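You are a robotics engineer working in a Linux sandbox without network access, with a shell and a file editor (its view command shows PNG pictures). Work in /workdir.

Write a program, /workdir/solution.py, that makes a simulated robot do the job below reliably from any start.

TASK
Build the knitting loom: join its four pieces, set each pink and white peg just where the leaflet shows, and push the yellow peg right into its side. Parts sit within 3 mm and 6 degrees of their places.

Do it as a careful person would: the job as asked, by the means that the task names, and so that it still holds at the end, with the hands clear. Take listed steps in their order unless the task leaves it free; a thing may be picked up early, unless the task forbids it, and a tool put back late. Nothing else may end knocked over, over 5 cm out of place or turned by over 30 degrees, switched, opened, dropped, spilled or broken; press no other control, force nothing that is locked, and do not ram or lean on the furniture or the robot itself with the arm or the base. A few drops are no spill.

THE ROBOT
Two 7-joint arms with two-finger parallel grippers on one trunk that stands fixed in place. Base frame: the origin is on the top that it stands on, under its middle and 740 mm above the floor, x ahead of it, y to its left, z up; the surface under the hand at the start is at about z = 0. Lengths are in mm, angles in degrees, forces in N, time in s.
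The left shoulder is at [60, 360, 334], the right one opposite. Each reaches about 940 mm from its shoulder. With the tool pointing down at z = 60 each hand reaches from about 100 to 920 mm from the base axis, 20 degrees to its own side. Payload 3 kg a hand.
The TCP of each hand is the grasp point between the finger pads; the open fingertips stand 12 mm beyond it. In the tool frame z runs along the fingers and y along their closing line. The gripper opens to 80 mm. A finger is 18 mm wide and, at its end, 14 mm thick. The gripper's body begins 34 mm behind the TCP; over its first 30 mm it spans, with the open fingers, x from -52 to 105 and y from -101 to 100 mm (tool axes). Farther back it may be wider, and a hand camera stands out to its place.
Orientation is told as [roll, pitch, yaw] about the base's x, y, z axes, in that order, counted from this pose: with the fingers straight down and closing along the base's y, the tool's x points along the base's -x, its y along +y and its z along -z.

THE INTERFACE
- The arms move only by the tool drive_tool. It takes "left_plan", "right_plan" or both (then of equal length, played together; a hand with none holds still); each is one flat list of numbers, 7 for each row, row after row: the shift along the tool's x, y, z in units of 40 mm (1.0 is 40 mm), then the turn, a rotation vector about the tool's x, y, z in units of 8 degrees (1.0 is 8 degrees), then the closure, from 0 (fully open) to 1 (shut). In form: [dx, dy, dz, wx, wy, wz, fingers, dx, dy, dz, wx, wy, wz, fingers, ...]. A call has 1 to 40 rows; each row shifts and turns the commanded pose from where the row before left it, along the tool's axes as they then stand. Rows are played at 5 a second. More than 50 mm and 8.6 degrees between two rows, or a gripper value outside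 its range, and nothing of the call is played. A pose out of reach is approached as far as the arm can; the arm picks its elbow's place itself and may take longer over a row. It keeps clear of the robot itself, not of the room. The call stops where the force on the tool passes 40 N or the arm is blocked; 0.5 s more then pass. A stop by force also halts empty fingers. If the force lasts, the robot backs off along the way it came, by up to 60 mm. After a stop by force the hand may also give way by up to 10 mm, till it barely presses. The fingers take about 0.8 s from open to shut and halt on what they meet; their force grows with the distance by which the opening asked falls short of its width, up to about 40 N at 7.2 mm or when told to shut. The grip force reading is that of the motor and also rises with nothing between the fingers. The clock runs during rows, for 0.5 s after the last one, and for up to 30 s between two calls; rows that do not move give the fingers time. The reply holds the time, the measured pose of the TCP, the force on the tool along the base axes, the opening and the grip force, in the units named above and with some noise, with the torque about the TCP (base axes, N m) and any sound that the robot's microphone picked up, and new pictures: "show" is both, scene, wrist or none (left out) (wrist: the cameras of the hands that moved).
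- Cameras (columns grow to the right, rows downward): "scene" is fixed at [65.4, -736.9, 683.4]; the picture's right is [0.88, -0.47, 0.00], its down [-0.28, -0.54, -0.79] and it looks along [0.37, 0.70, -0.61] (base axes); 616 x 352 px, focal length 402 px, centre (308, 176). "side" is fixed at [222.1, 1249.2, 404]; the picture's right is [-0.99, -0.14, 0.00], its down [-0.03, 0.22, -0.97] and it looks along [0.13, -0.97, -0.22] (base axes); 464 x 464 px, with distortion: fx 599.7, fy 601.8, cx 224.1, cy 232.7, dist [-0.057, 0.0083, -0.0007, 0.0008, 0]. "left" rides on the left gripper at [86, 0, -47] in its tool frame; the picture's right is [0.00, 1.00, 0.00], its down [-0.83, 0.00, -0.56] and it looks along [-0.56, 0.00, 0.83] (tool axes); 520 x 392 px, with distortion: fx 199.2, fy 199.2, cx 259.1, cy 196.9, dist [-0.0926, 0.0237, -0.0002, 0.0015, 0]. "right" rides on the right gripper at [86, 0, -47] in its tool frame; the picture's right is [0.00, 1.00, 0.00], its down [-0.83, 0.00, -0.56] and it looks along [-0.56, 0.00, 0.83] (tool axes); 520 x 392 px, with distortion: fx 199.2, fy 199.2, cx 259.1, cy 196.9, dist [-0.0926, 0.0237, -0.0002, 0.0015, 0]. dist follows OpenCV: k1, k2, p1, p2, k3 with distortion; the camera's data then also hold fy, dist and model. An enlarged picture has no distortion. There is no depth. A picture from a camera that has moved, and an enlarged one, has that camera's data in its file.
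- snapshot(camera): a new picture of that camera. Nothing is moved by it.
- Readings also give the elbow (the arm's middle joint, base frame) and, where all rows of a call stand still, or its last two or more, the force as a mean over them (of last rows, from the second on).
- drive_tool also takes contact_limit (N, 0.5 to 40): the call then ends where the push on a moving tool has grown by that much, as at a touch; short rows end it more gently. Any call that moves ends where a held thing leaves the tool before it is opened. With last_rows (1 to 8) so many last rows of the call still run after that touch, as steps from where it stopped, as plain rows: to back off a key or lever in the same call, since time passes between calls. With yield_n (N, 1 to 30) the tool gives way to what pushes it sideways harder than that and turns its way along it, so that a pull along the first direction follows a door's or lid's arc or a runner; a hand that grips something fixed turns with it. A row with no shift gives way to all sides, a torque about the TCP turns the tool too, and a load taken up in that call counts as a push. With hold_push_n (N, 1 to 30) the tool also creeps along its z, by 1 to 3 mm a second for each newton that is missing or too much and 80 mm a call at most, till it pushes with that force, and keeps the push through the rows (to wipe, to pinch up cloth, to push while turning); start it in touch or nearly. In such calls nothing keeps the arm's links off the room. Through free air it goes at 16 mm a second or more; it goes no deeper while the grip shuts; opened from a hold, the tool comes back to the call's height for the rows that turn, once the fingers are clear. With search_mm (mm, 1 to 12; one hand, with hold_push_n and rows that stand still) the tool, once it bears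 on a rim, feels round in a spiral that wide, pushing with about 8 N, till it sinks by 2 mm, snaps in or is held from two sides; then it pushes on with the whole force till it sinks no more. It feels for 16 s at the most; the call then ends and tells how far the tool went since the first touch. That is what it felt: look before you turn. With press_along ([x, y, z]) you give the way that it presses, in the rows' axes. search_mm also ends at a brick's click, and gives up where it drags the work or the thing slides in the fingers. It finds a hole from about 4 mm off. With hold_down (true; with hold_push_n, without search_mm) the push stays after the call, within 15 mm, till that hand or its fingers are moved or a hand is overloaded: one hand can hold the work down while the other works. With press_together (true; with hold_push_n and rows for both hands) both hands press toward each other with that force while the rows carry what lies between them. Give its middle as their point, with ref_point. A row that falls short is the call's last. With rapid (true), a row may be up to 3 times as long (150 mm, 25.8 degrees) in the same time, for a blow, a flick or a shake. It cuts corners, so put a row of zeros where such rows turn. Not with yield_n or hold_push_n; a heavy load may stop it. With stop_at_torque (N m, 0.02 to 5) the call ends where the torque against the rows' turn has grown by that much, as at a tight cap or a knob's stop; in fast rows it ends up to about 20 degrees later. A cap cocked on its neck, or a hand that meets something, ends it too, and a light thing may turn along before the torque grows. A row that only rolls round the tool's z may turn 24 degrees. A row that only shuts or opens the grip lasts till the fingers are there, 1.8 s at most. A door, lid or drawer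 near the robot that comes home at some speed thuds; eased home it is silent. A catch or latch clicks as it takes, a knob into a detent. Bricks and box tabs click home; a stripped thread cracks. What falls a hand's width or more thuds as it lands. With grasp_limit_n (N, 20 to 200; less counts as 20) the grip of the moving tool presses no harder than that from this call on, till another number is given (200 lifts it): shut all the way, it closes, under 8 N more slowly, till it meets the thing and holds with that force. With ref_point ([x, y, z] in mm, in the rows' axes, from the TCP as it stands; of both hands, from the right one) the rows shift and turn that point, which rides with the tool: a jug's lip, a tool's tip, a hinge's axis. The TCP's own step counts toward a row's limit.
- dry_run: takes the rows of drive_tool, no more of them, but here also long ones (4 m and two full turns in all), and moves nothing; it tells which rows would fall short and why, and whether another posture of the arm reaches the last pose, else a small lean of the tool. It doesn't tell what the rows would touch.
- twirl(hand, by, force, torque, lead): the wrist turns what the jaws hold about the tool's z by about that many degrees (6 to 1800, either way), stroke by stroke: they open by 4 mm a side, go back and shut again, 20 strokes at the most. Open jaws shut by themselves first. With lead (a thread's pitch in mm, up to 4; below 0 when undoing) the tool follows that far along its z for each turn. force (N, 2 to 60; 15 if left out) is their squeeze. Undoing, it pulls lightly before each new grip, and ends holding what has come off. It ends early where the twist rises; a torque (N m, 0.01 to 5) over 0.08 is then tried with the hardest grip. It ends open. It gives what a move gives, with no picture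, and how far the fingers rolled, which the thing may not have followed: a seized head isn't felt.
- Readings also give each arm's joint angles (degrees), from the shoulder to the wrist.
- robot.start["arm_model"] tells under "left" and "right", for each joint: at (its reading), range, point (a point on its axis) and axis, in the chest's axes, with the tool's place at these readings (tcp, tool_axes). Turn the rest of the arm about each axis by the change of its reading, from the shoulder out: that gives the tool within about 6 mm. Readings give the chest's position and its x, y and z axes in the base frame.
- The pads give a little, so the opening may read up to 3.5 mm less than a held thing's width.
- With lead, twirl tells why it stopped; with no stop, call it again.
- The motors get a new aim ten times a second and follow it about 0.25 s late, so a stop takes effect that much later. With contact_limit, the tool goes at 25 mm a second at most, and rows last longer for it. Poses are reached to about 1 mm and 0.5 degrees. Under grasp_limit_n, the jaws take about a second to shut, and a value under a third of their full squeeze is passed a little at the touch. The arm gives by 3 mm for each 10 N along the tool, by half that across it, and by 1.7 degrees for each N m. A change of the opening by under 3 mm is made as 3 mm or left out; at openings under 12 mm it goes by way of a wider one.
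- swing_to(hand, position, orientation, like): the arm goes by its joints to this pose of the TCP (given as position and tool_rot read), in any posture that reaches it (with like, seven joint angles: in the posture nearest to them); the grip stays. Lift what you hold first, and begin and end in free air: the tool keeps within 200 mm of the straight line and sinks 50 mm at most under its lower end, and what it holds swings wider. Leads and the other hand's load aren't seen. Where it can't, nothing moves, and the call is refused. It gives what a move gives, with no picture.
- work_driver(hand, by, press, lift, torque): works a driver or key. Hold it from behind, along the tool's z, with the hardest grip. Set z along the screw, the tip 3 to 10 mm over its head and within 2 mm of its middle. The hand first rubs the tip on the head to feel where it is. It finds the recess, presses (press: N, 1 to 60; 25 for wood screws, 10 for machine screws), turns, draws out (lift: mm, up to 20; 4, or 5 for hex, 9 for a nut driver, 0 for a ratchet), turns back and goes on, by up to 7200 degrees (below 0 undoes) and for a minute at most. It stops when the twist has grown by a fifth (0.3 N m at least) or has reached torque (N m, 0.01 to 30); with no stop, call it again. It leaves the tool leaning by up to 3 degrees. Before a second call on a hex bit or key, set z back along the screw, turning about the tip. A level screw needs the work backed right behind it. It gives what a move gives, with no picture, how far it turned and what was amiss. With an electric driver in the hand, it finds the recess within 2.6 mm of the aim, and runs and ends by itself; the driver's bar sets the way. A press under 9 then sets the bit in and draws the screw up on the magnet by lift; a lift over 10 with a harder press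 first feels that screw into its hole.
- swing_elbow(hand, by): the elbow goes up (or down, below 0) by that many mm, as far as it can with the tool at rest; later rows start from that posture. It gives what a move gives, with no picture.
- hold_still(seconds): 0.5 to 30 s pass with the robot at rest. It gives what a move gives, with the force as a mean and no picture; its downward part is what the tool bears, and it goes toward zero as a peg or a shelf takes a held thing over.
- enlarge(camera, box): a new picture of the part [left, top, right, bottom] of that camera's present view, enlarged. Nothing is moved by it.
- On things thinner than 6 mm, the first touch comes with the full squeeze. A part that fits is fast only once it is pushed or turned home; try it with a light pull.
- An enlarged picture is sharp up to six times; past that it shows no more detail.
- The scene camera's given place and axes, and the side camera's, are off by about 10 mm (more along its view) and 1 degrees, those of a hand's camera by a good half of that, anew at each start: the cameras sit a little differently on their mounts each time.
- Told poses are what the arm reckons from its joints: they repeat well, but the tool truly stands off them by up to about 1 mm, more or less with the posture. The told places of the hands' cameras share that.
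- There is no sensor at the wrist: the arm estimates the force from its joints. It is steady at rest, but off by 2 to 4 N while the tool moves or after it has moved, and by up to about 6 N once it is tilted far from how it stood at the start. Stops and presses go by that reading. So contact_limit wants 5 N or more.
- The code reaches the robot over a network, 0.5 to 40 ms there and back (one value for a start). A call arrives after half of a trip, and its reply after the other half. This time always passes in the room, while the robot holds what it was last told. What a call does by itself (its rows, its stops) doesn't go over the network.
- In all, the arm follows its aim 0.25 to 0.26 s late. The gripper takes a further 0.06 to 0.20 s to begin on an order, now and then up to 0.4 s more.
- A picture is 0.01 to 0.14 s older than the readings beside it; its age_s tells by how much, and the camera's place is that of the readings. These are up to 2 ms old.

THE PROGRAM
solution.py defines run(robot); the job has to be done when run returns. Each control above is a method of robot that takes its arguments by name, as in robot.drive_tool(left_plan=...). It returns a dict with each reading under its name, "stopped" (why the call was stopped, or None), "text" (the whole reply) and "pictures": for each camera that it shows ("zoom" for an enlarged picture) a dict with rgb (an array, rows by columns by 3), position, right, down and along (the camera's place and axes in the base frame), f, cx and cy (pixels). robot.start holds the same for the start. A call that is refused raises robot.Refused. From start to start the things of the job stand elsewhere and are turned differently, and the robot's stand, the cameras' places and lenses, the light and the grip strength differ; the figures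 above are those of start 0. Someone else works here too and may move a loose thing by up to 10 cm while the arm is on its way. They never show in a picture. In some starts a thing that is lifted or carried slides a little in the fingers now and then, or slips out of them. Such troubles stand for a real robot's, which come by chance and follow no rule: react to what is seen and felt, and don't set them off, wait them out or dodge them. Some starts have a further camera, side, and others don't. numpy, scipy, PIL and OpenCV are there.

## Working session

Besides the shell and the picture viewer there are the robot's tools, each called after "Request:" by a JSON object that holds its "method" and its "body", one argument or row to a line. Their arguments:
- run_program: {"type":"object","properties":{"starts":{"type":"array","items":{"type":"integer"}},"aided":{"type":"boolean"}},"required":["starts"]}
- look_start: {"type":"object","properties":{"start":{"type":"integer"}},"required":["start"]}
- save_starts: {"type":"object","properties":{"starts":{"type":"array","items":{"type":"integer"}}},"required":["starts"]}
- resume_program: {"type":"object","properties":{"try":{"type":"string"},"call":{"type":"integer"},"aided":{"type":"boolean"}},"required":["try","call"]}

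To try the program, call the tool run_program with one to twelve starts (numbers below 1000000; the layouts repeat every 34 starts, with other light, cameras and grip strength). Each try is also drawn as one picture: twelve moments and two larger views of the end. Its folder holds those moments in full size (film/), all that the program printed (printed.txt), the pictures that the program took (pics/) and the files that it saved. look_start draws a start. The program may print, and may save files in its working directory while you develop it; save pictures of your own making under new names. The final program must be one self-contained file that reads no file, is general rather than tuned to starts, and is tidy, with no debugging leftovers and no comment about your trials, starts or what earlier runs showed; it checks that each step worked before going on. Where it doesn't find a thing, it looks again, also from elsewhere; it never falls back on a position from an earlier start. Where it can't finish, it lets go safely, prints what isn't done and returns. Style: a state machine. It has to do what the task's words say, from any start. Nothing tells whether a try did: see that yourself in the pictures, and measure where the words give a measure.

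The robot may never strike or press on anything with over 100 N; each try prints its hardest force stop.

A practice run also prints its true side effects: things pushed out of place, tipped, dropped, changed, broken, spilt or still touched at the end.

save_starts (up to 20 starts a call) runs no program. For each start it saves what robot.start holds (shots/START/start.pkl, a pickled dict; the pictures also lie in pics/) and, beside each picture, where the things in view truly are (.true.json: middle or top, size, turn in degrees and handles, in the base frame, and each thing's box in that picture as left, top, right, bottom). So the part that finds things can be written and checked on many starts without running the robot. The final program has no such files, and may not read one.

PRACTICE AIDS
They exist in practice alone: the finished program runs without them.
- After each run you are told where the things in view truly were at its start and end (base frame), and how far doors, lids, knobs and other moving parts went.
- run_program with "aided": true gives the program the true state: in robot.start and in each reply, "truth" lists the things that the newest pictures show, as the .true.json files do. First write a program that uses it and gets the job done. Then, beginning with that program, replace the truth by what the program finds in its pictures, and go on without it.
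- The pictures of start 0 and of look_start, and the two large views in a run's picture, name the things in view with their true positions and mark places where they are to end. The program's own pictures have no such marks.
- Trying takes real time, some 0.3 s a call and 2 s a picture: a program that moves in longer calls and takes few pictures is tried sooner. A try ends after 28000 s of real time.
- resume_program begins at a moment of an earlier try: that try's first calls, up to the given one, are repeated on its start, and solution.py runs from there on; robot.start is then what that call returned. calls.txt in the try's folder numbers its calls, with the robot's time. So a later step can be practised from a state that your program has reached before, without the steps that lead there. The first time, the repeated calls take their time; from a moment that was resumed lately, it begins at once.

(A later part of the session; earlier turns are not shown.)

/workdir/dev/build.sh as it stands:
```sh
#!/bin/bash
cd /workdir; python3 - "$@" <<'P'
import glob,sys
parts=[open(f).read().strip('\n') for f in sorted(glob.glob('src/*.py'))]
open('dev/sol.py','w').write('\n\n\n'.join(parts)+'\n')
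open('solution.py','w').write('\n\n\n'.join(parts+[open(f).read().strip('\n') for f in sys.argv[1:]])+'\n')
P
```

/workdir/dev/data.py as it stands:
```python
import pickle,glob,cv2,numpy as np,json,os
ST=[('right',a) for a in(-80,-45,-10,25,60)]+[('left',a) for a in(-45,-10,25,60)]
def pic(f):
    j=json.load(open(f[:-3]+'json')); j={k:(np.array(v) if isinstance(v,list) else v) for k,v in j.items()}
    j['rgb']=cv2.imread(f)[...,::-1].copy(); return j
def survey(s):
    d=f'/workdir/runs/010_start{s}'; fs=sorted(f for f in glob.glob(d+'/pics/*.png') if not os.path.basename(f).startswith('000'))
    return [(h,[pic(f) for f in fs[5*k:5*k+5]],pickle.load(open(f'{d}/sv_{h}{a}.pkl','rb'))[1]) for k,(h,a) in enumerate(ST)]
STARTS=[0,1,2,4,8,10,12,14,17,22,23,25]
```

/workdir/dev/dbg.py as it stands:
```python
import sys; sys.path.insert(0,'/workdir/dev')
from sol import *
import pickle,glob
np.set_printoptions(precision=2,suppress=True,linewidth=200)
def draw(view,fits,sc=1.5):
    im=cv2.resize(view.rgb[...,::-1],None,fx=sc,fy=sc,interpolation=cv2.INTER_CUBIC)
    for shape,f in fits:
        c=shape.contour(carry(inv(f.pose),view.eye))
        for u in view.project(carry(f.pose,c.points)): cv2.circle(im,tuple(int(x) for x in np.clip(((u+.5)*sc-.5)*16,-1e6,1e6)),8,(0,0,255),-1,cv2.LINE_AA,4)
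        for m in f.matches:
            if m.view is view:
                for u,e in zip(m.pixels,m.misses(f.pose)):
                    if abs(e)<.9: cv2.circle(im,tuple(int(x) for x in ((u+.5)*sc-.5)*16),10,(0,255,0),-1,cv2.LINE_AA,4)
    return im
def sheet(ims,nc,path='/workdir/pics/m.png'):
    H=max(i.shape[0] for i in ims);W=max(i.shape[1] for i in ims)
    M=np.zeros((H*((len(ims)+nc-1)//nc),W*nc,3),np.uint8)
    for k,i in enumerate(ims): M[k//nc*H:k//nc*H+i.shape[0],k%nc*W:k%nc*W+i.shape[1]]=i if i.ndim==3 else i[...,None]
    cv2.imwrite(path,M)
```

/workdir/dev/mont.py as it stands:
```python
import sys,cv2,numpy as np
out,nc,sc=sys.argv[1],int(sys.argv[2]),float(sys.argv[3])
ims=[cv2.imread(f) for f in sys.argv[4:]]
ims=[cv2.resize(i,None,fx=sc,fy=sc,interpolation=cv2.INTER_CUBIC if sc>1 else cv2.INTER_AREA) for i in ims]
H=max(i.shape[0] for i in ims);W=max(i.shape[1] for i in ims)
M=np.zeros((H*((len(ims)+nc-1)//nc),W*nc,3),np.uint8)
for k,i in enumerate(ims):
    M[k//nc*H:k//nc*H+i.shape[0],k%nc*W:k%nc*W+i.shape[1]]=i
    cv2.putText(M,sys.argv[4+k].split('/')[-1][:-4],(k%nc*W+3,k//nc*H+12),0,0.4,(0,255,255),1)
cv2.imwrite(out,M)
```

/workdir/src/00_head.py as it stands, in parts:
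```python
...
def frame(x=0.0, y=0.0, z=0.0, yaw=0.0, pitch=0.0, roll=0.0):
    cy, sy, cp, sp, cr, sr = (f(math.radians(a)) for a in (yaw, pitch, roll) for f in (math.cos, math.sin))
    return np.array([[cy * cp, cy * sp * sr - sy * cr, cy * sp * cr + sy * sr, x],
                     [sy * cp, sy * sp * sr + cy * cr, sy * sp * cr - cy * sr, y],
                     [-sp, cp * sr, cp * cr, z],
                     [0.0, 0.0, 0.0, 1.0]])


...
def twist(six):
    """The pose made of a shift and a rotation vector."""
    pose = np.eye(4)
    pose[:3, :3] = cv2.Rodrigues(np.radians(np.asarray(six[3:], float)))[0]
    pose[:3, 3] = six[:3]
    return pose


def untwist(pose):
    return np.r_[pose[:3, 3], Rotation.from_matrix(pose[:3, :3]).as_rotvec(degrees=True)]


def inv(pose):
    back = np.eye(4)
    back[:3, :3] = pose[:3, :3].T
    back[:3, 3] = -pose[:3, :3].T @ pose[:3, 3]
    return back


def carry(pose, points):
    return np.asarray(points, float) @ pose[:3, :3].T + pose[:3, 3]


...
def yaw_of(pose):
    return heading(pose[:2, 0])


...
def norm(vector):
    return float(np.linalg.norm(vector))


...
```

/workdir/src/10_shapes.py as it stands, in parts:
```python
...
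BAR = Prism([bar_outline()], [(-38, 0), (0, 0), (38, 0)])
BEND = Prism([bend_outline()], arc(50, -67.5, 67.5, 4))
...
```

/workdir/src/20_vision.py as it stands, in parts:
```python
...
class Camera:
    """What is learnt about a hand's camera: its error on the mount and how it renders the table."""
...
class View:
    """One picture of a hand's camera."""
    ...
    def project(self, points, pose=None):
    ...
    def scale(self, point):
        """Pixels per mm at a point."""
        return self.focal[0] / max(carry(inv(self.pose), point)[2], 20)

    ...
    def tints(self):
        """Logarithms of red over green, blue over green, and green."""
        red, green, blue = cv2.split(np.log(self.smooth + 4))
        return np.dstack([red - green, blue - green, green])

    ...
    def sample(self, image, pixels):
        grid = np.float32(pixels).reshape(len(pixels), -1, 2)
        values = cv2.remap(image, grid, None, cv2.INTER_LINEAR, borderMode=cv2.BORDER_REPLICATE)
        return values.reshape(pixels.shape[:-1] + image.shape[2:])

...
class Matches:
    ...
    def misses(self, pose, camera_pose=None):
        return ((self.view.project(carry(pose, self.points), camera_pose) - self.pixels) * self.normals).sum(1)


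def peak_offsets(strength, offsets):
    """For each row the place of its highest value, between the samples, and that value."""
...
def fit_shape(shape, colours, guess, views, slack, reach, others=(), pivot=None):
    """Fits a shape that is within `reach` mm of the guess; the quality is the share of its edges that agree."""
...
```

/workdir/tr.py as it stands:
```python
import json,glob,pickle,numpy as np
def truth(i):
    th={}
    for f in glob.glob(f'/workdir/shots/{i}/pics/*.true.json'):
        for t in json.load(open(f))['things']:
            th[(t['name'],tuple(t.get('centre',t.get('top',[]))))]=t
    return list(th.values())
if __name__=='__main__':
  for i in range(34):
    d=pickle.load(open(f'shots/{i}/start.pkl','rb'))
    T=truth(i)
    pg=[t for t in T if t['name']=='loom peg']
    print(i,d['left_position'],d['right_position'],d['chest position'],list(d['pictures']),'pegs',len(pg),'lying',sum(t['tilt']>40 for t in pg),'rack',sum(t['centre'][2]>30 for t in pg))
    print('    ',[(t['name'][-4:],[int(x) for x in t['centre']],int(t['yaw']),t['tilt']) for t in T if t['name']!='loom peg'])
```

View /workdir/start0/pics/000_scene.png

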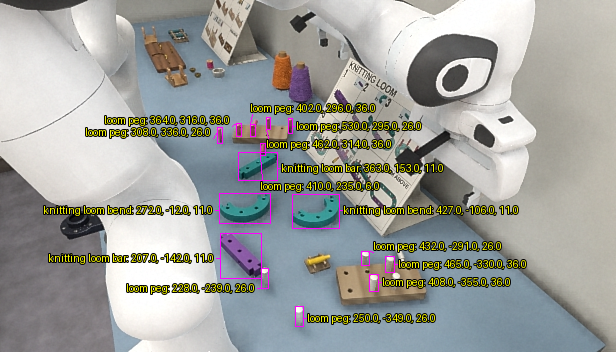

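```bash
cd /workdir && ls shots/0 shots/0/pics pics runs/010_start0 runs/010_start0/pics | head -120; cat runs/010_start0/solution.py | tail -50; python3 dev/mont.py pics/m.png 4 0.9 runs/008_start11/peg?.png runs/008_start11/fing80.png runs/008_start11/yel?.png
```

```text
pics:
m.png
m0.png
m1.png
m2.png

runs/010_start0:
calls.txt
film
film.png
pics
printed.txt
solution.py
sv_left-10.pkl
sv_left-45.pkl
sv_left25.pkl
sv_left60.pkl
sv_right-10.pkl
sv_right-45.pkl
sv_right-80.pkl
sv_right25.pkl
sv_right60.pkl

runs/010_start0/pics:
000_left.json
000_left.png
000_right.json
000_right.png
000_scene.json
000_scene.png
000_side.json
000_side.png
006_right.json
006_right.png
007_zoom.json
007_zoom.png
008_zoom.json
008_zoom.png
009_zoom.json
009_zoom.png
010_zoom.json
010_zoom.png
013_right.json
013_right.png
014_zoom.json
014_zoom.png
015_zoom.json
015_zoom.png
016_zoom.json
016_zoom.png
017_zoom.json
017_zoom.png
019_right.json
019_right.png
020_zoom.json
020_zoom.png
021_zoom.json
021_zoom.png
022_zoom.json
022_zoom.png
023_zoom.json
023_zoom.png
025_right.json
025_right.png
026_zoom.json
026_zoom.png
027_zoom.json
027_zoom.png
028_zoom.json
028_zoom.png
029_zoom.json
029_zoom.png
032_right.json
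032_right.png
033_zoom.json
033_zoom.png
034_zoom.json
034_zoom.png
035_zoom.json
035_zoom.png
036_zoom.json
036_zoom.png
039_left.json
039_left.png
040_zoom.json
040_zoom.png
041_zoom.json
041_zoom.png
042_zoom.json
042_zoom.png
043_zoom.json
043_zoom.png
046_left.json
046_left.png
047_zoom.json
047_zoom.png
048_zoom.json
048_zoom.png
049_zoom.json
049_zoom.png
050_zoom.json
050_zoom.png
052_left.json
052_left.png
053_zoom.json
053_zoom.png
054_zoom.json
054_zoom.png
055_zoom.json
055_zoom.png
056_zoom.json
056_zoom.png
058_left.json
058_left.png
059_zoom.json
059_zoom.png
060_zoom.json
060_zoom.png
061_zoom.json
061_zoom.png
            for i in range(n):
                out.append([*(R.T@d/40),*(np.degrees(w/n)/8),s.g[h]]); R=R@S
            p=q
        return out
    def move(s,h,*way,step=40,turn=8,still=0,**kw):
        rows=s.rows(h,way,step,turn)+[[0]*6+[s.g[h]]]*still
        for i in range(0,len(rows),40):
            s.last=s.r.drive_tool(**{h+'_plan':[float(x) for r in rows[i:i+40] for x in r]},**kw)
            if s.last['stopped']: break
        s.say(h); return s.last
    def say(s,h,t=''):
        l=s.last; print(t,l['clock'],h,l[h+'_position'],l[h+'_tool_rot'],'F',l[h+'_wrist_force'],'w',l[h+'_gripper_width'],l[h+'_grasp_force'],'stop',l['stopped'],l.get('sound',''))
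    def grip(s,h,w,**kw):
        s.g[h]=1-w/80
        s.last=s.r.drive_tool(**{h+'_plan':[0,0,0,0,0,0,s.g[h]]},**kw); s.say(h,'grip'); return s.last
    def keep(s,name,pic):
        cv2.imwrite(name+'.png',pic['rgb'][:,:,::-1]); pickle.dump((pic,{k:v for k,v in s.last.items() if k!='pictures'}),open(name+'.pkl','wb')); return pic
    def snap(s,name,c): return s.keep(name,s.r.snapshot(camera=c)['pictures'][c])
    def zoom(s,name,c,box): return s.keep(name,s.r.enlarge(camera=c,box=[float(b) for b in box])['pictures']['zoom'])
    def look_at(s,h,pt,dist,R):
        al=R@np.array([-.5624,0,.8268]); cam=np.array(pt)-al*dist
        return cam-R@np.array([86,0,-47.]),R
def proj(pic,P):
    P=np.atleast_2d(P)-pic['position']; z=P@pic['along']; x=P@pic['right']/z; y=P@pic['down']/z
    if 'dist' in pic:
        k1,k2,p1,p2,k3=pic['dist']; r=x*x+y*y; k=1+k1*r+k2*r*r+k3*r**3
        x,y=x*k+2*p1*x*y+p2*(r+2*x*x),y*k+p1*(r+2*y*y)+2*p2*x*y
    return np.c_[pic['cx']+pic['f']*x,pic['cy']+pic.get('fy',pic['f'])*y]
def run(robot):
    g=Rig(robot)
    def go(h,az,r=320,z=470,pitch=25):
        sg=1 if h=='right' else -1
        R=ori(0,pitch,sg*az); a=np.radians(sg*az)
        cam=np.array([60+r*np.cos(a),-sg*360+r*np.sin(a),z])
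        try: g.last=robot.swing_to(hand=h,position=[float(x) for x in cam-R@[85.8,0,-47.3]],orientation=[0,pitch,sg*az],like=[az,0,0,110,0,100,0])
        except robot.Refused as e: print('REF',h,az,e)
        if g.last['stopped']: print(g.last['stopped'])
    def shoot(h,az):
        pics=[robot.snapshot(camera=h)['pictures'][h]]
        for b in ([30,0,270,181],[250,0,490,181],[30,160,270,341],[250,160,490,341]):
            pics.append(robot.enlarge(camera=h,box=b)['pictures']['zoom'])
        for p in pics: p['rgb']=None
        pickle.dump((pics,{k:v for k,v in g.last.items() if k!='pictures'}),open(f'sv_{h}{az}.pkl','wb'))
    for h in ('left','right'):
        p,R=g.pose(h); b=np.array([60,360 if h=='left' else -360]); q=b+(p[:2]-b)/np.linalg.norm(p[:2]-b)*400
        g.last=robot.drive_tool(**{h+'_plan':[float(x) for r in g.rows(h,[([p[0],p[1],380],R),([*q,380],R)]) for x in r]})
    go('left',-45)
    for az in (-80,-45,-10,25,60): go('right',az); shoot('right',az)
    go('right',-45)
    for az in (-45,-10,25,60): go('left',az); shoot('left',az)
```

View /workdir/pics/m.png

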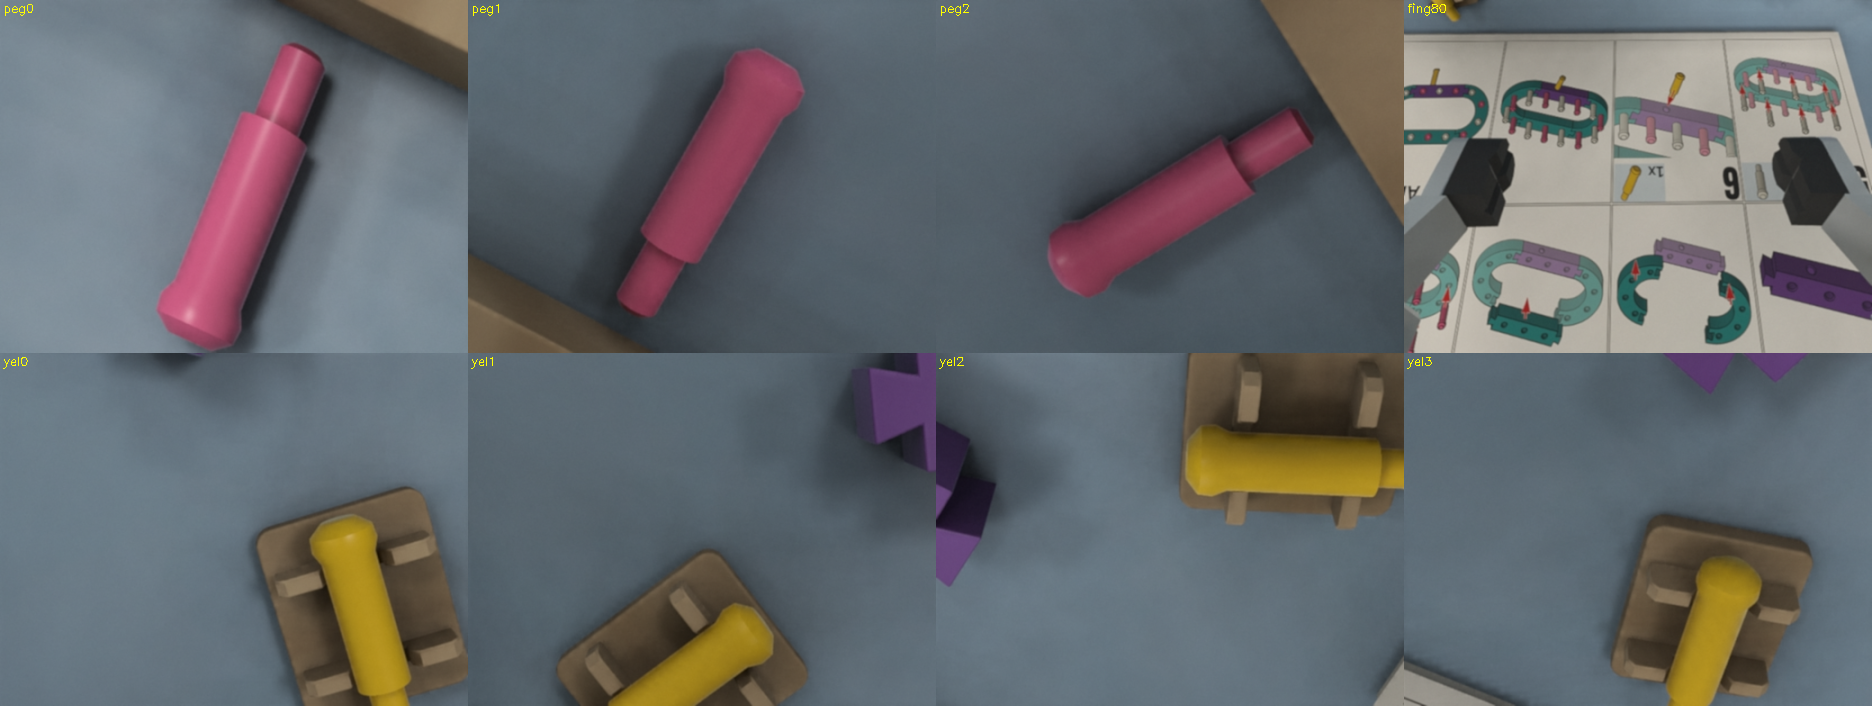

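```bash
cd /workdir && sh dev/build.sh && cat > dev/t_leaf.py <<'E'
from dbg import *
from data import *
ims=[]
for s in STARTS:
    best=None
    for h,pics,rd in survey(s):
        for p in pics[1:]:
            v=View(p,Camera(),80)
            t=v.tints
            # leaflet: teal print next to light paper, far side
            paper=(np.abs(t[...,0])<.1)&(np.abs(t[...,1]+.04)<.12)
            teal=(t[...,0]<-.35)
            red=(t[...,0]>.5)&(t[...,1]>-.1)&(t[...,1]<.35)
            k=np.ones((25,25),np.float32)/625
            sc=(cv2.filter2D(np.float32(paper),-1,k)>.35)&teal
            n=sc.sum()
            if best is None or n>best[0]: best=(n,p,sc)
    n,p,sc=best; ys,xs=np.nonzero(sc); cx,cy=int(np.median(xs)),int(np.median(ys))
    im=cv2.copyMakeBorder(p['rgb'][...,::-1],200,200,200,200,0)[cy+200-90:cy+200+90,cx+200-150:cx+200+150]
    im=cv2.resize(im,None,fx=2.1,fy=2.1,interpolation=cv2.INTER_CUBIC); cv2.putText(im,str(s),(5,20),0,.7,(0,255,255),2); ims.append(im)
sheet(ims,3)
E
cd dev && python3 t_leaf.py
```

```text
(no output)
```

View /workdir/pics/m.png

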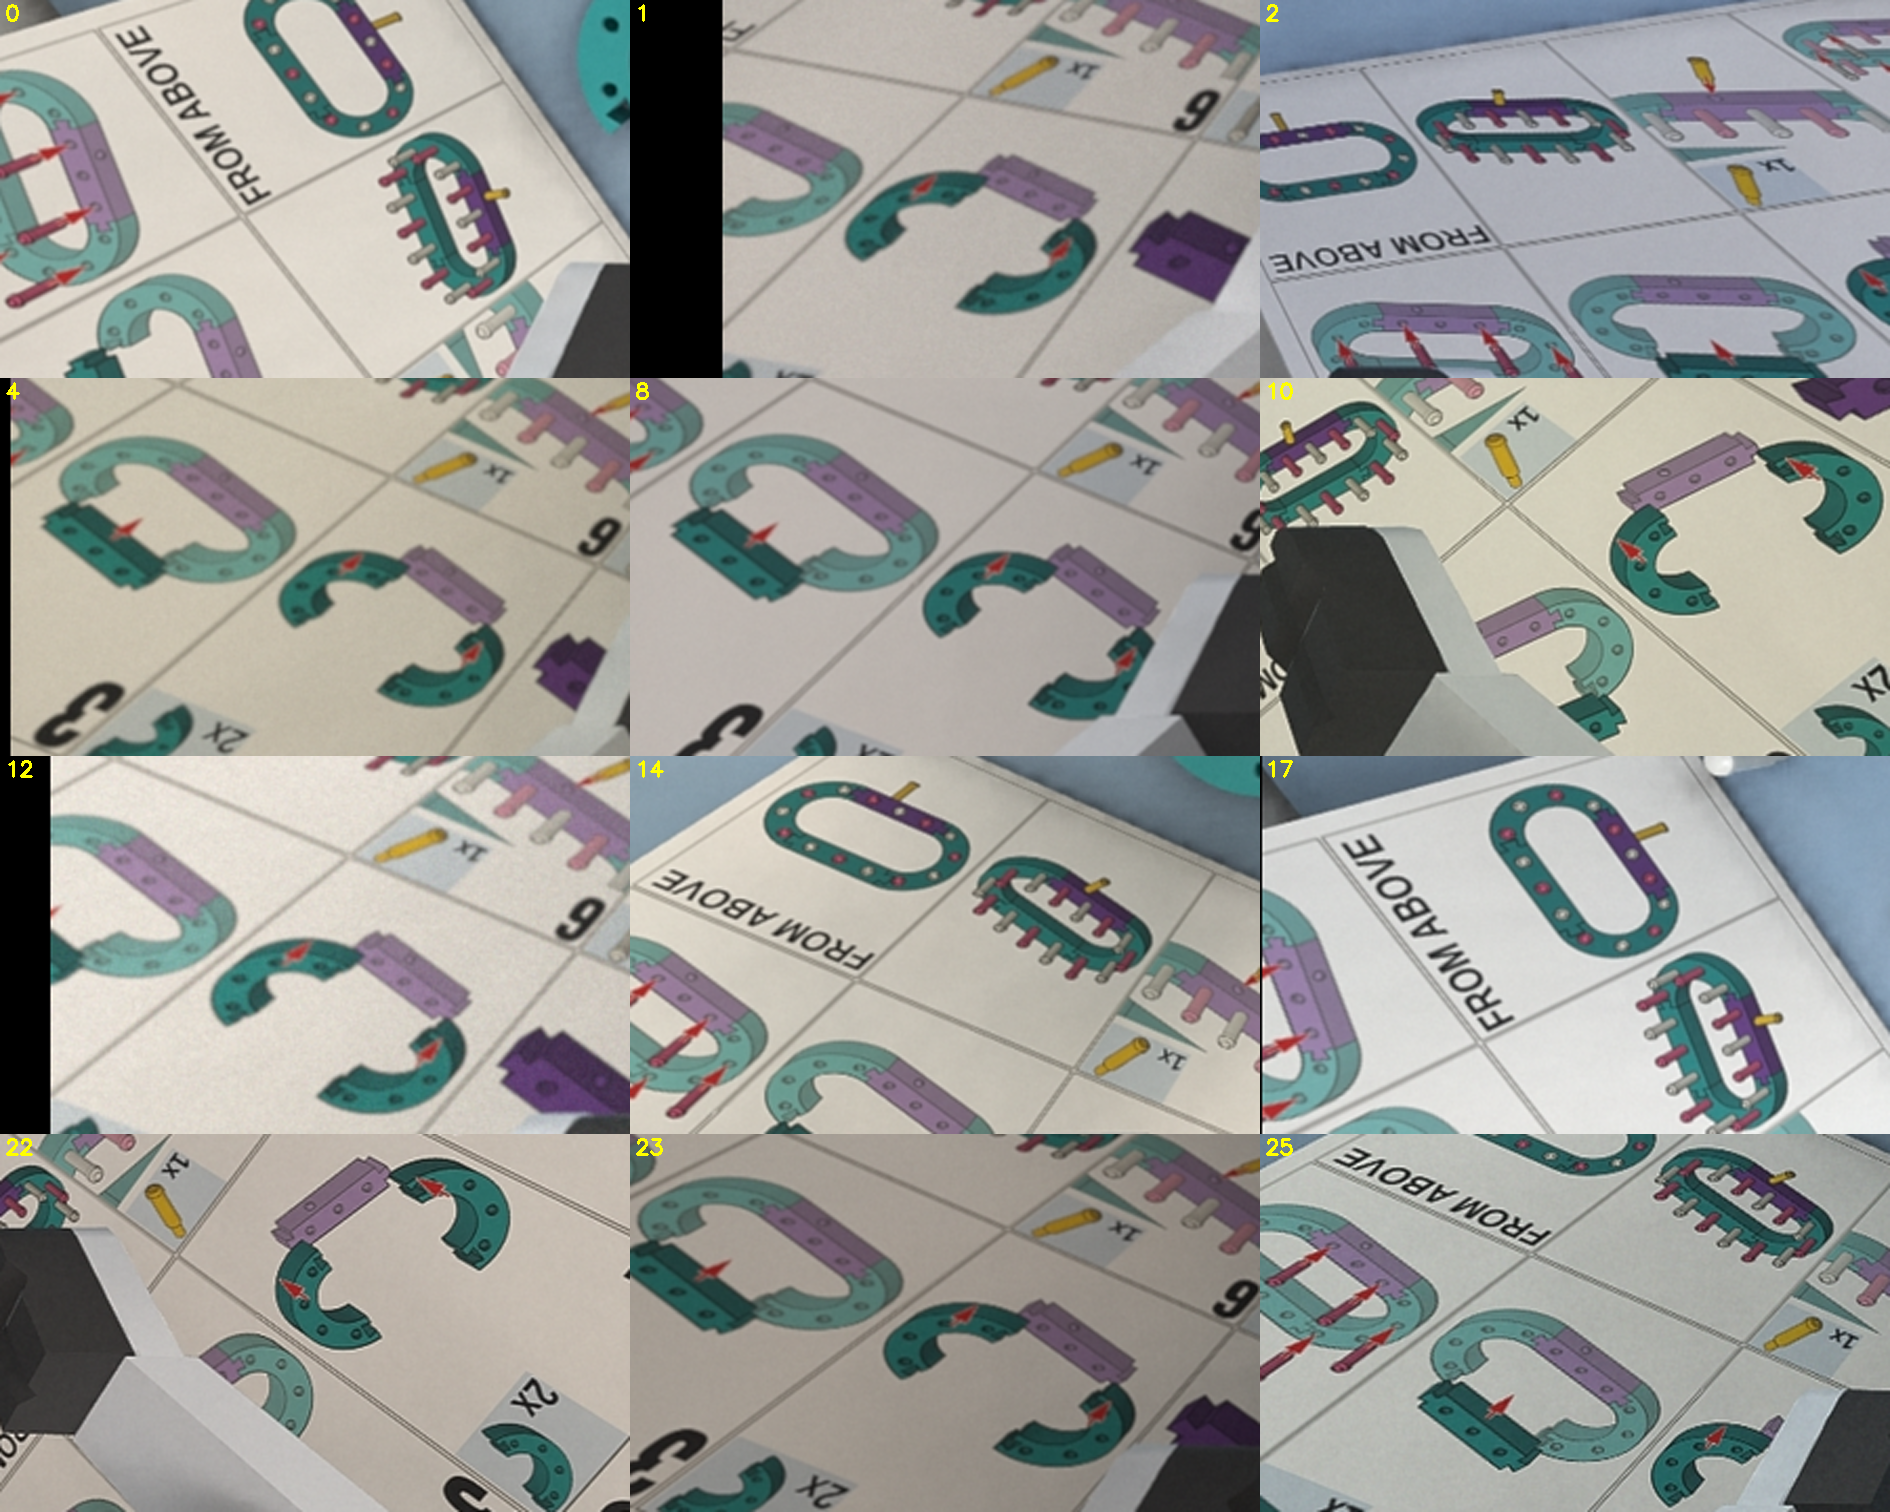

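```bash
cd /workdir && ls dev && python3 -c "
from tr import *
for t in truth(11): print({k:v for k,v in t.items() if k!='box'})
" | cut -c1-220; cat dev/t1.py 2>/dev/null | head -40; tail -30 runs/008_start11/solution.py
```

```text
build.sh
data.py
dbg.py
explib.py
geo.pkl
geo.py
mont.py
sol.py
t_leaf.py
{'name': 'knitting loom bar', 'centre': [345.0, -493.0, 11.0], 'size': [134.0, 30.0, 22.0], 'yaw': 168.0, 'tilt': 0, 'foot_top_z': [0.0, 22.0]}
{'name': 'knitting loom bar', 'centre': [424.0, -210.0, 11.0], 'size': [134.0, 30.0, 22.0], 'yaw': 49.0, 'tilt': 0, 'foot_top_z': [0.0, 22.0]}
{'name': 'knitting loom bend', 'centre': [197.0, -258.0, 11.0], 'size': [65.0, 130.0, 22.0], 'yaw': 151.0, 'tilt': 0, 'foot_top_z': [0.0, 22.0]}
{'name': 'knitting loom bend', 'centre': [353.0, -358.0, 11.0], 'size': [65.0, 130.0, 22.0], 'yaw': 176.0, 'tilt': 0, 'foot_top_z': [0.0, 22.0]}
{'name': 'loom peg', 'centre': [267.0, -86.0, 26.0], 'size': [15.0, 15.0, 52.0], 'yaw': -19.0, 'tilt': 0, 'foot_top_z': [0.0, 53.0]}
{'name': 'loom peg', 'centre': [326.0, -40.0, 36.0], 'size': [15.0, 15.0, 52.0], 'yaw': -117.0, 'tilt': 0, 'foot_top_z': [10.0, 63.0]}
{'name': 'loom peg', 'centre': [385.0, -21.0, 36.0], 'size': [15.0, 15.0, 52.0], 'yaw': -117.0, 'tilt': 0, 'foot_top_z': [10.0, 63.0]}
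{'name': 'loom peg', 'centre': [366.0, -60.0, 36.0], 'size': [15.0, 15.0, 52.0], 'yaw': -117.0, 'tilt': 0, 'foot_top_z': [10.0, 63.0]}
{'name': 'loom peg', 'centre': [425.0, -41.0, 36.0], 'size': [15.0, 15.0, 52.0], 'yaw': -117.0, 'tilt': 0, 'foot_top_z': [10.0, 63.0]}
{'name': 'loom peg', 'centre': [383.0, -125.0, 6.0], 'size': [15.0, 15.0, 52.0], 'yaw': 155.0, 'tilt': 88, 'foot_top_z': [-5.0, 18.0]}
{'name': 'loom peg', 'centre': [464.0, -60.0, 36.0], 'size': [15.0, 15.0, 52.0], 'yaw': -117.0, 'tilt': 0, 'foot_top_z': [10.0, 63.0]}
{'name': 'loom peg', 'centre': [126.0, -509.0, 26.0], 'size': [15.0, 15.0, 52.0], 'yaw': -82.0, 'tilt': 0, 'foot_top_z': [0.0, 53.0]}
{'name': 'loom peg', 'centre': [132.0, -668.0, 26.0], 'size': [15.0, 15.0, 52.0], 'yaw': 108.0, 'tilt': 0, 'foot_top_z': [0.0, 53.0]}
{'name': 'loom peg', 'centre': [313.0, -608.0, 36.0], 'size': [15.0, 15.0, 52.0], 'yaw': -90.0, 'tilt': 0, 'foot_top_z': [10.0, 63.0]}
{'name': 'loom peg', 'centre': [361.0, -732.0, 26.0], 'size': [15.0, 15.0, 52.0], 'yaw': -175.0, 'tilt': 0, 'foot_top_z': [0.0, 53.0]}
{'name': 'loom peg', 'centre': [357.0, -608.0, 36.0], 'size': [15.0, 15.0, 52.0], 'yaw': -90.0, 'tilt': 0, 'foot_top_z': [10.0, 63.0]}
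        x,y=x*k+2*p1*x*y+p2*(r+2*x*x),y*k+p1*(r+2*y*y)+2*p2*x*y
    return np.c_[pic['cx']+pic['f']*x,pic['cy']+pic.get('fy',pic['f'])*y]
def run(robot):
    g=Rig(robot)
    g.move('left',([450,300,300],ori(0,0,0)))
    g.move('right',([420,-400,250],ori(0,0,0)))
    for n,pt,w,poses in [('purple',[345,-493,15],75,[(25,0),(25,60),(25,-100),(-10,-100),(0,80),(0,-20)]),('bend',[353,-358,15],75,[(25,0),(25,90),(25,-90),(0,-140),(0,60)]),('teal',[424,-210,15],75,[(25,0),(25,90),(25,-90),(0,-40)]),('peg',[383,-125,6],33,[(25,0),(25,90),(10,-60)]),('yel',[452,-492,15],40,[(25,0),(25,70),(0,-70),(0,30)])]:
        for k,(pitch,yaw) in enumerate(poses):
            R=ori(0,pitch,yaw)
            q,_=g.look_at('right',pt,200,R); q[2]=max(q[2],110)
            g.move('right',(q+[0,0,40],R),(q,R))
            p=g.r.snapshot(camera='right')['pictures']['right']
            u,v=proj(p,pt)[0]; ww=w*199/np.linalg.norm(p['position']-pt)*1.05
            g.zoom(f'{n}{k}','right',[u-ww*1.2,v-ww*.9,u+ww*1.2,v+ww*.9])
    g.move('right',([420,-300,200],ori(0,0,0)))
    for w in (80,50,20):
        g.grip('right',w); g.zoom(f'fing{w}','right',[130,190,390,386])
    g.grip('right',0); g.zoom('fing0','right',[200,235,320,325])
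    print('REPEAT')
    g.move('right',([420,-280,100],ori(0,0,0)))
    def rel(rows):
        g.last=robot.drive_tool(right_plan=[float(x) for r in rows for x in [-r[0]/40,r[1]/40,-r[2]/40,0,0,0,1]])
        c=g.r.enlarge(camera='right',box=[250,190,260,198])['pictures']['zoom'] if False else None
        return np.array(g.last['right_position']),g.last['right_tool_rot']
    for mode,back,fw in [('z',[(0,0,8)],[(0,0,-4),(0,0,-2),(0,0,-2)]),('diag',[(4,4,8)],[(-2,-2,-2),(-2,-2,-2),(0,0,-2),(0,0,-2)])]:
        cum=np.zeros(3)
        for d in [(0,0),(0,0),(.3,0),(.3,0),(0,.3),(0,.3),(-.3,-.3),(-.3,-.3),(0,0)]:
            cum+=[*d,0]
            b=[np.add(back[0],[*d,0]),(0,0,0)]
            p,r=rel(b+fw); print(mode,cum.round(1),(p-cum-[420,-280,100]).round(1),r,g.last['right_wrist_force'])
```

```bash
cd /workdir && python3 dev/mont.py pics/m.png 2 1.8 runs/008_start11/fing80.png runs/008_start11/fing50.png runs/008_start11/fing20.png runs/008_start11/fing0.png
```

```text
(no output)
```

View /workdir/pics/m.png

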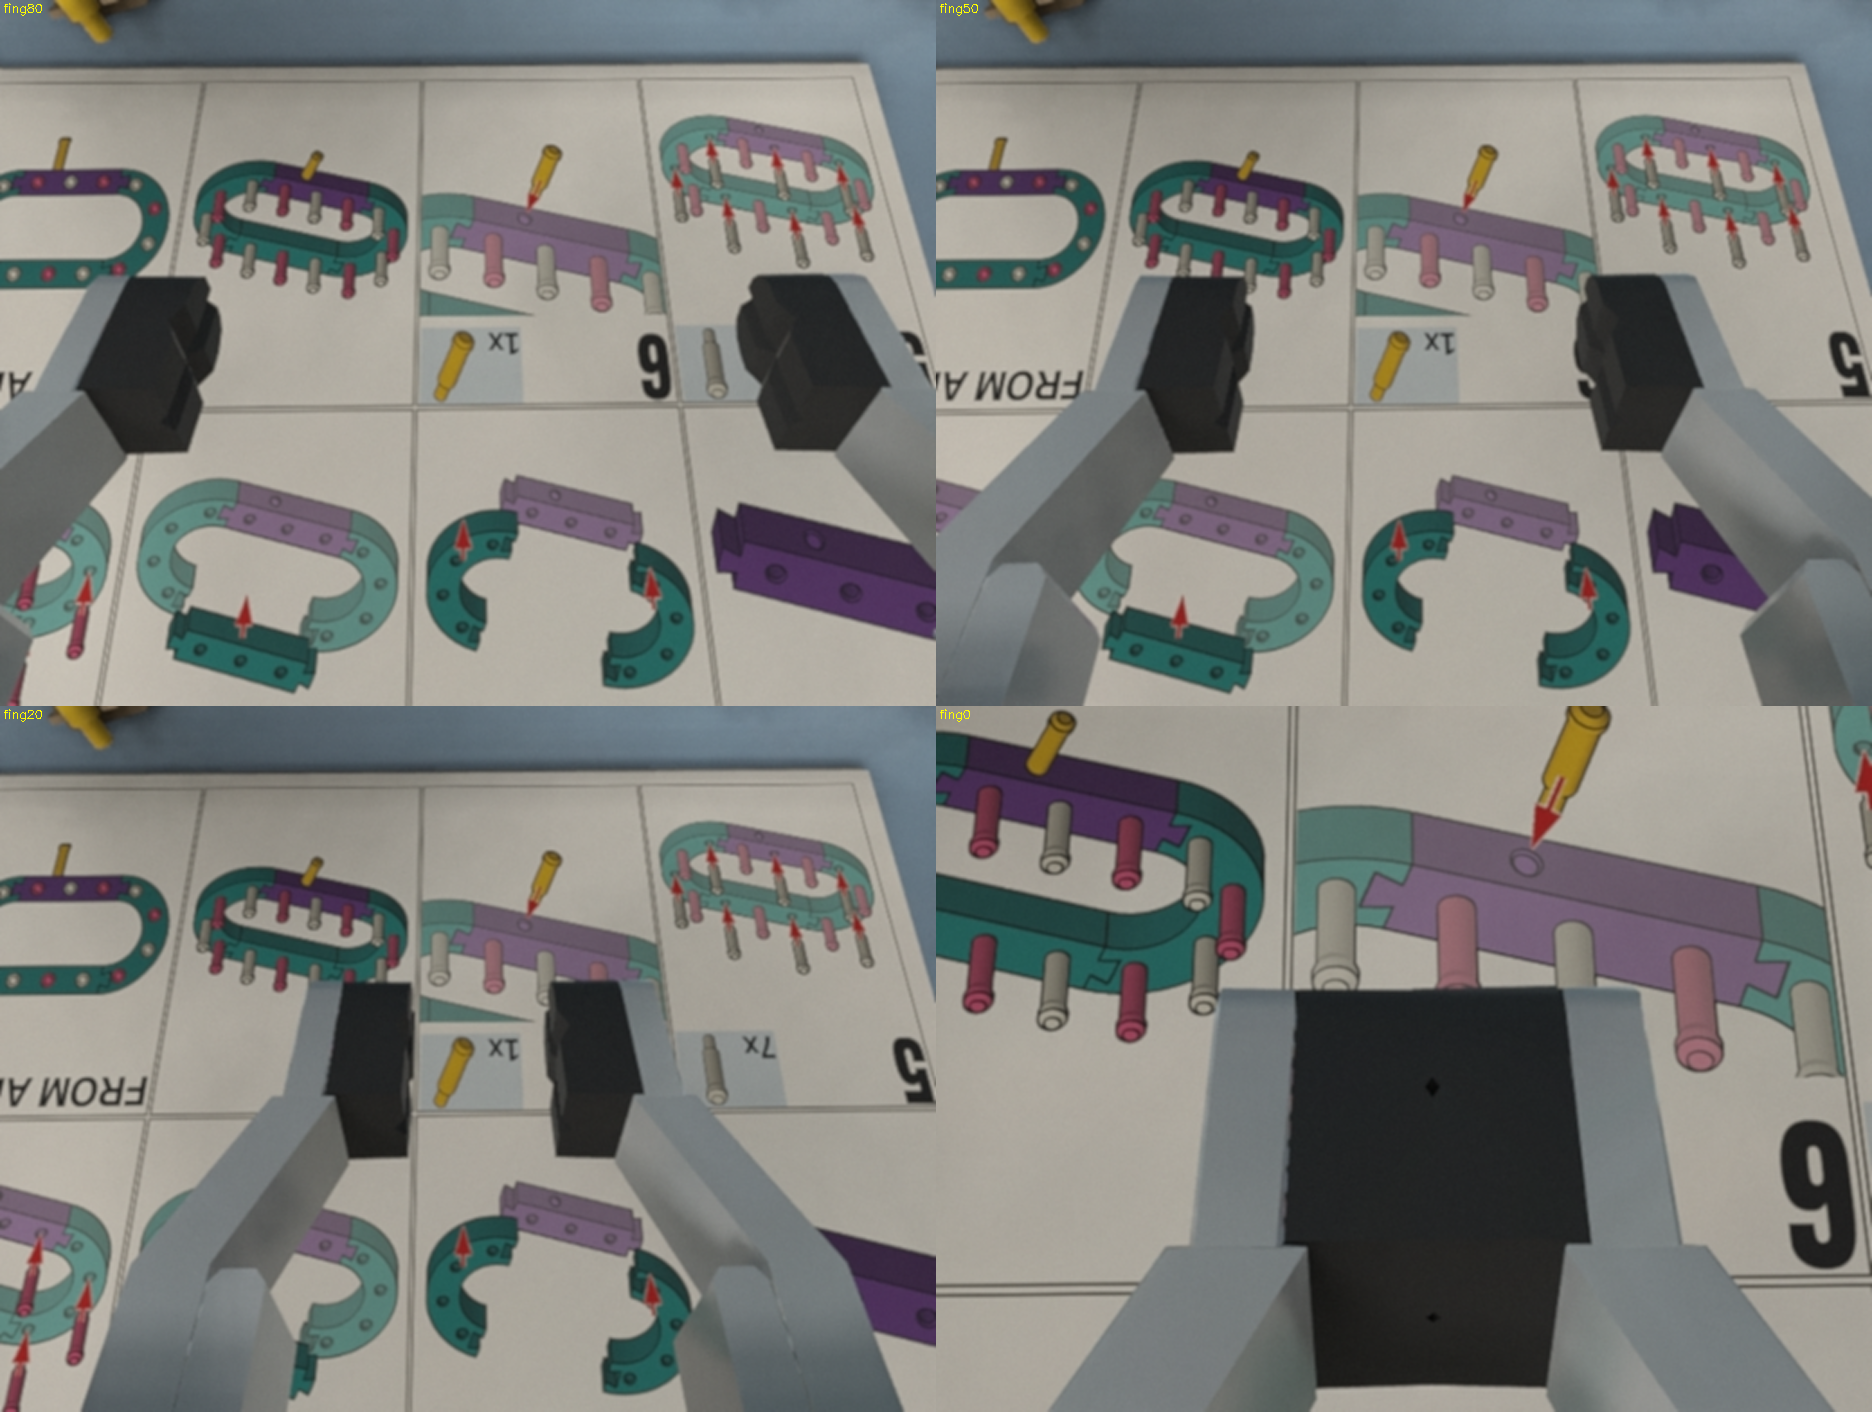

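```bash
cd /workdir && cat > dev/t_cal.py <<'E'
from dbg import *
cam=Camera()
def load(n):
    p,r=pickle.load(open(f'/workdir/runs/008_start11/{n}.pkl','rb')); return View(p,cam,r['right_gripper_width'])
V={k:[load(f'{k}{i}') for i in range(n)] for k,n in dict(purple=6,bend=5,teal=4,peg=3,yel=4).items()}
cam.table=np.median(V['yel'][3].tints[100:300,20:200].reshape(-1,3),0); print(cam.table)
cam.error=twist([-2.48,-5.0,-0.64,-.592,.46,-.035])
P={'purple':frame(345,-493,0,168),'teal':frame(424,-210,0,49),'bend':frame(353,-358,0,176)@frame(-32.5)}
S={'purple':(BAR,'purple'),'teal':(BAR,'teal'),'bend':(BEND,'teal')}
for it in range(3):
    F={k:[fit_shape(S[k][0],[S[k][1]],P[k],[v],[3,3,3,1,1,2],3) for v in V[k]] for k in P}
    def un(x):
        return twist(x[:6]),{k:frame(x[7+3*i],x[8+3*i],x[6],x[9+3*i]) for i,k in enumerate(P)}
    def res(x):
        e,pp=un(x); return np.concatenate([m.misses(pp[k],m.view.told@e)/m.view.scale(pp[k][:3,3]) for k in P for f in F[k] for m in f.matches])
    x0=np.r_[untwist(cam.error),0,np.ravel([[*P[k][:2,3],yaw_of(P[k])] for k in P])]
    r=least_squares(res,x0,loss='soft_l1',f_scale=.3); cam.error,P=un(r.x); print(r.x,np.sqrt(np.mean(r.fun**2)))
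for k in P:
    for v in V[k]:
        f=fit_shape(S[k][0],[S[k][1]],P[k],[v],[3,3,3,3,3,2],2); print(k,untwist(inv(P[k])@f.pose),round(f.quality,2))
pickle.dump((cam.error,cam.table),open('cam11.pkl','wb'))
E
cd dev && python3 t_cal.py
```

```text
[-0.14  0.09  4.72]
[  -2.96   -3.95   -1.07   -0.24    0.55   -0.51   -0.67  344.61 -493.04  167.84  423.78 -209.55   49.58  385.37 -359.31  176.27] 0.26196513296012847
[  -3.2    -4.04   -1.07   -0.27    0.62   -0.54   -0.65  344.61 -493.05  167.88  423.74 -209.52   49.62  385.37 -359.28  176.31] 0.26446021140338427
[  -3.22   -4.05   -1.06   -0.27    0.62   -0.54   -0.65  344.61 -493.05  167.88  423.74 -209.52   49.62  385.37 -359.28  176.31] 0.26438255796908566
purple [ 0.49 -0.06 -0.21 -0.29 -0.06  0.06] 0.99
purple [ 0.62  0.01 -0.13 -0.46 -0.17 -0.03] 0.99
purple [-0.28 -0.18 -0.13 -0.48  0.09 -0.03] 0.98
purple [-0.06 -0.37  0.06 -0.51 -0.24  0.03] 0.99
purple [-0.13 -0.39 -0.23 -0.57 -0.09 -0.03] 1.0
purple [-0.15 -0.14 -0.03 -0.09 -0.14  0.01] 0.97
teal [ 0.46 -0.11  0.72  0.3  -0.45 -0.03] 0.99
teal [ 0.19 -0.15  0.66  0.16 -0.24 -0.1 ] 1.0
teal [-0.33  0.24 -0.37  0.26  0.09 -0.01] 0.99
teal [-0.27  0.07 -0.33 -0.13  0.07 -0.  ] 0.99
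bend [-0.26 -0.09 -0.15 -0.37 -0.15 -0.04] 0.99
bend [ 0.46  0.06 -0.03  0.31 -0.15 -0.03] 0.97
bend [-0.06 -0.12  0.12 -0.28  0.48 -0.02] 0.99
bend [-0.14 -0.02  0.27 -0.21  0.64  0.02] 0.99
bend [-0.29  0.26  0.53  0.38  0.11  0.09] 0.96
```

```bash
cd /workdir && cat >> dev/t_cal.py <<'E'
# fingers
FV=[load(f'fing{w}') for w in (80,50,20,0)]
print([v.width for v in FV])
def pad_points(g,w,side):
    A=np.array([g[0],g[1],g[2]]);B=np.array([g[3],g[4],g[5]]);C=np.array([g[6],g[7],g[8]])
    Y=np.array([0,1.,0]); segs=[(A-5*Y,A-.7*Y),(A+(B-A)*.1,A+(B-A)*.92),(B+(C-B)*.1,B+(C-B)*.9),(C-.7*Y,C-4*Y)]
    pts=[];tan=[]
    for a,b in segs:
        for s in np.linspace(0,1,8): pts.append(a+(b-a)*s); tan.append((b-a)/norm(b-a))
    return (np.array(pts)+Y*w/2)*[1,side,1],np.array(tan)*[1,side,1]
g=np.array([9,7.5,12,9,7.5,-6,-9,7.5,-6.])
def measure(v,g,reach):
    out=[]
    for side in(-1,1):
        p,t=pad_points(g,v.width,side); px=v.project(carry(v.tool,p)); al=v.project(carry(v.tool,p+.1*t))-px
        n=al[:,::-1]*[1,-1]/np.linalg.norm(al,axis=1,keepdims=True)*-side
        off=np.arange(-reach,reach+.01,.25); line=px[:,None]+np.arange(-reach-1,reach+1.01,.25)[:,None]*n[:,None]
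        gr=v.sample(v.smooth,line).mean(2); d,pk=peak_offsets(gr[:,8:]-gr[:,:-8],off)
        out.append((v,side,px+d[:,None]*n,n,pk>8))
    return out
for reach in (12,8,4,3):
    M=[m for v in FV for m in measure(v,g,reach)]
    def fres(g,e): return np.concatenate([(((v.project(carry(v.tool,pad_points(g,v.width,s)[0]),v.told@e)-px)*n).sum(1)/v.scale(v.tool[:3,3]))[ok] for v,s,px,n,ok in M])
    x0=np.r_[untwist(cam.error),-.6,np.ravel([[*P[k][:2,3],yaw_of(P[k])] for k in P]),g]
    r=least_squares(lambda x:np.r_[res(x[:16])*.3,fres(x[16:],twist(x[:6]))*3],x0,loss='soft_l1',f_scale=.2); cam.error,P=un(r.x[:16]); g=r.x[16:]
    print(r.x[:7],g,np.std(fres(g,cam.error)),np.std(res(r.x[:16])),sum(m[4].sum() for m in M))
ims=[]
for v in FV:
    im=cv2.resize(v.rgb[...,::-1],None,fx=1.8,fy=1.8)
    for s in(-1,1):
        for u in v.project(carry(v.tool,pad_points(g,v.width,s)[0])): cv2.circle(im,tuple(int(x) for x in (u+.5)*1.8-.5),1,(0,0,255),-1)
    ims.append(im[250:600])
sheet(ims,2)
pickle.dump((cam.error,cam.table),open('cam11.pkl','wb'))
E
cd dev && python3 t_cal.py | tail -5
```

```text
[80.0, 50.0, 19.9, 0.0]
[-3.22 -4.07 -1.04 -0.28  0.62 -0.52 -0.65] [   72.15   221.91   -33.1   -558.59 -1922.4   -695.42    -8.79    51.58   -62.86] 1.1830996558164688 0.2627431162670319 49
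[-3.17 -4.03 -1.06 -0.27  0.61 -0.58 -0.65] [-1.42e+07  1.19e+08  1.03e+07 -5.59e+02 -1.92e+03 -6.95e+02 -8.79e+00  5.16e+01 -6.29e+01] 0.1916654937010562 0.2622648558610682 35
[-3.17 -4.03 -1.06 -0.27  0.61 -0.58 -0.6 ] [-1.42e+07  1.19e+08  1.03e+07 -5.59e+02 -1.92e+03 -6.95e+02 -8.79e+00  5.16e+01 -6.29e+01] 0.607081140886001 0.26259527640580044 16
[-3.17 -4.03 -1.06 -0.27  0.61 -0.58 -0.6 ] [-1.42e+07  1.19e+08  1.03e+07 -5.59e+02 -1.92e+03 -6.95e+02 -8.79e+00  5.16e+01 -6.29e+01] 0.03289654416623131 0.26259527640580044 7
```

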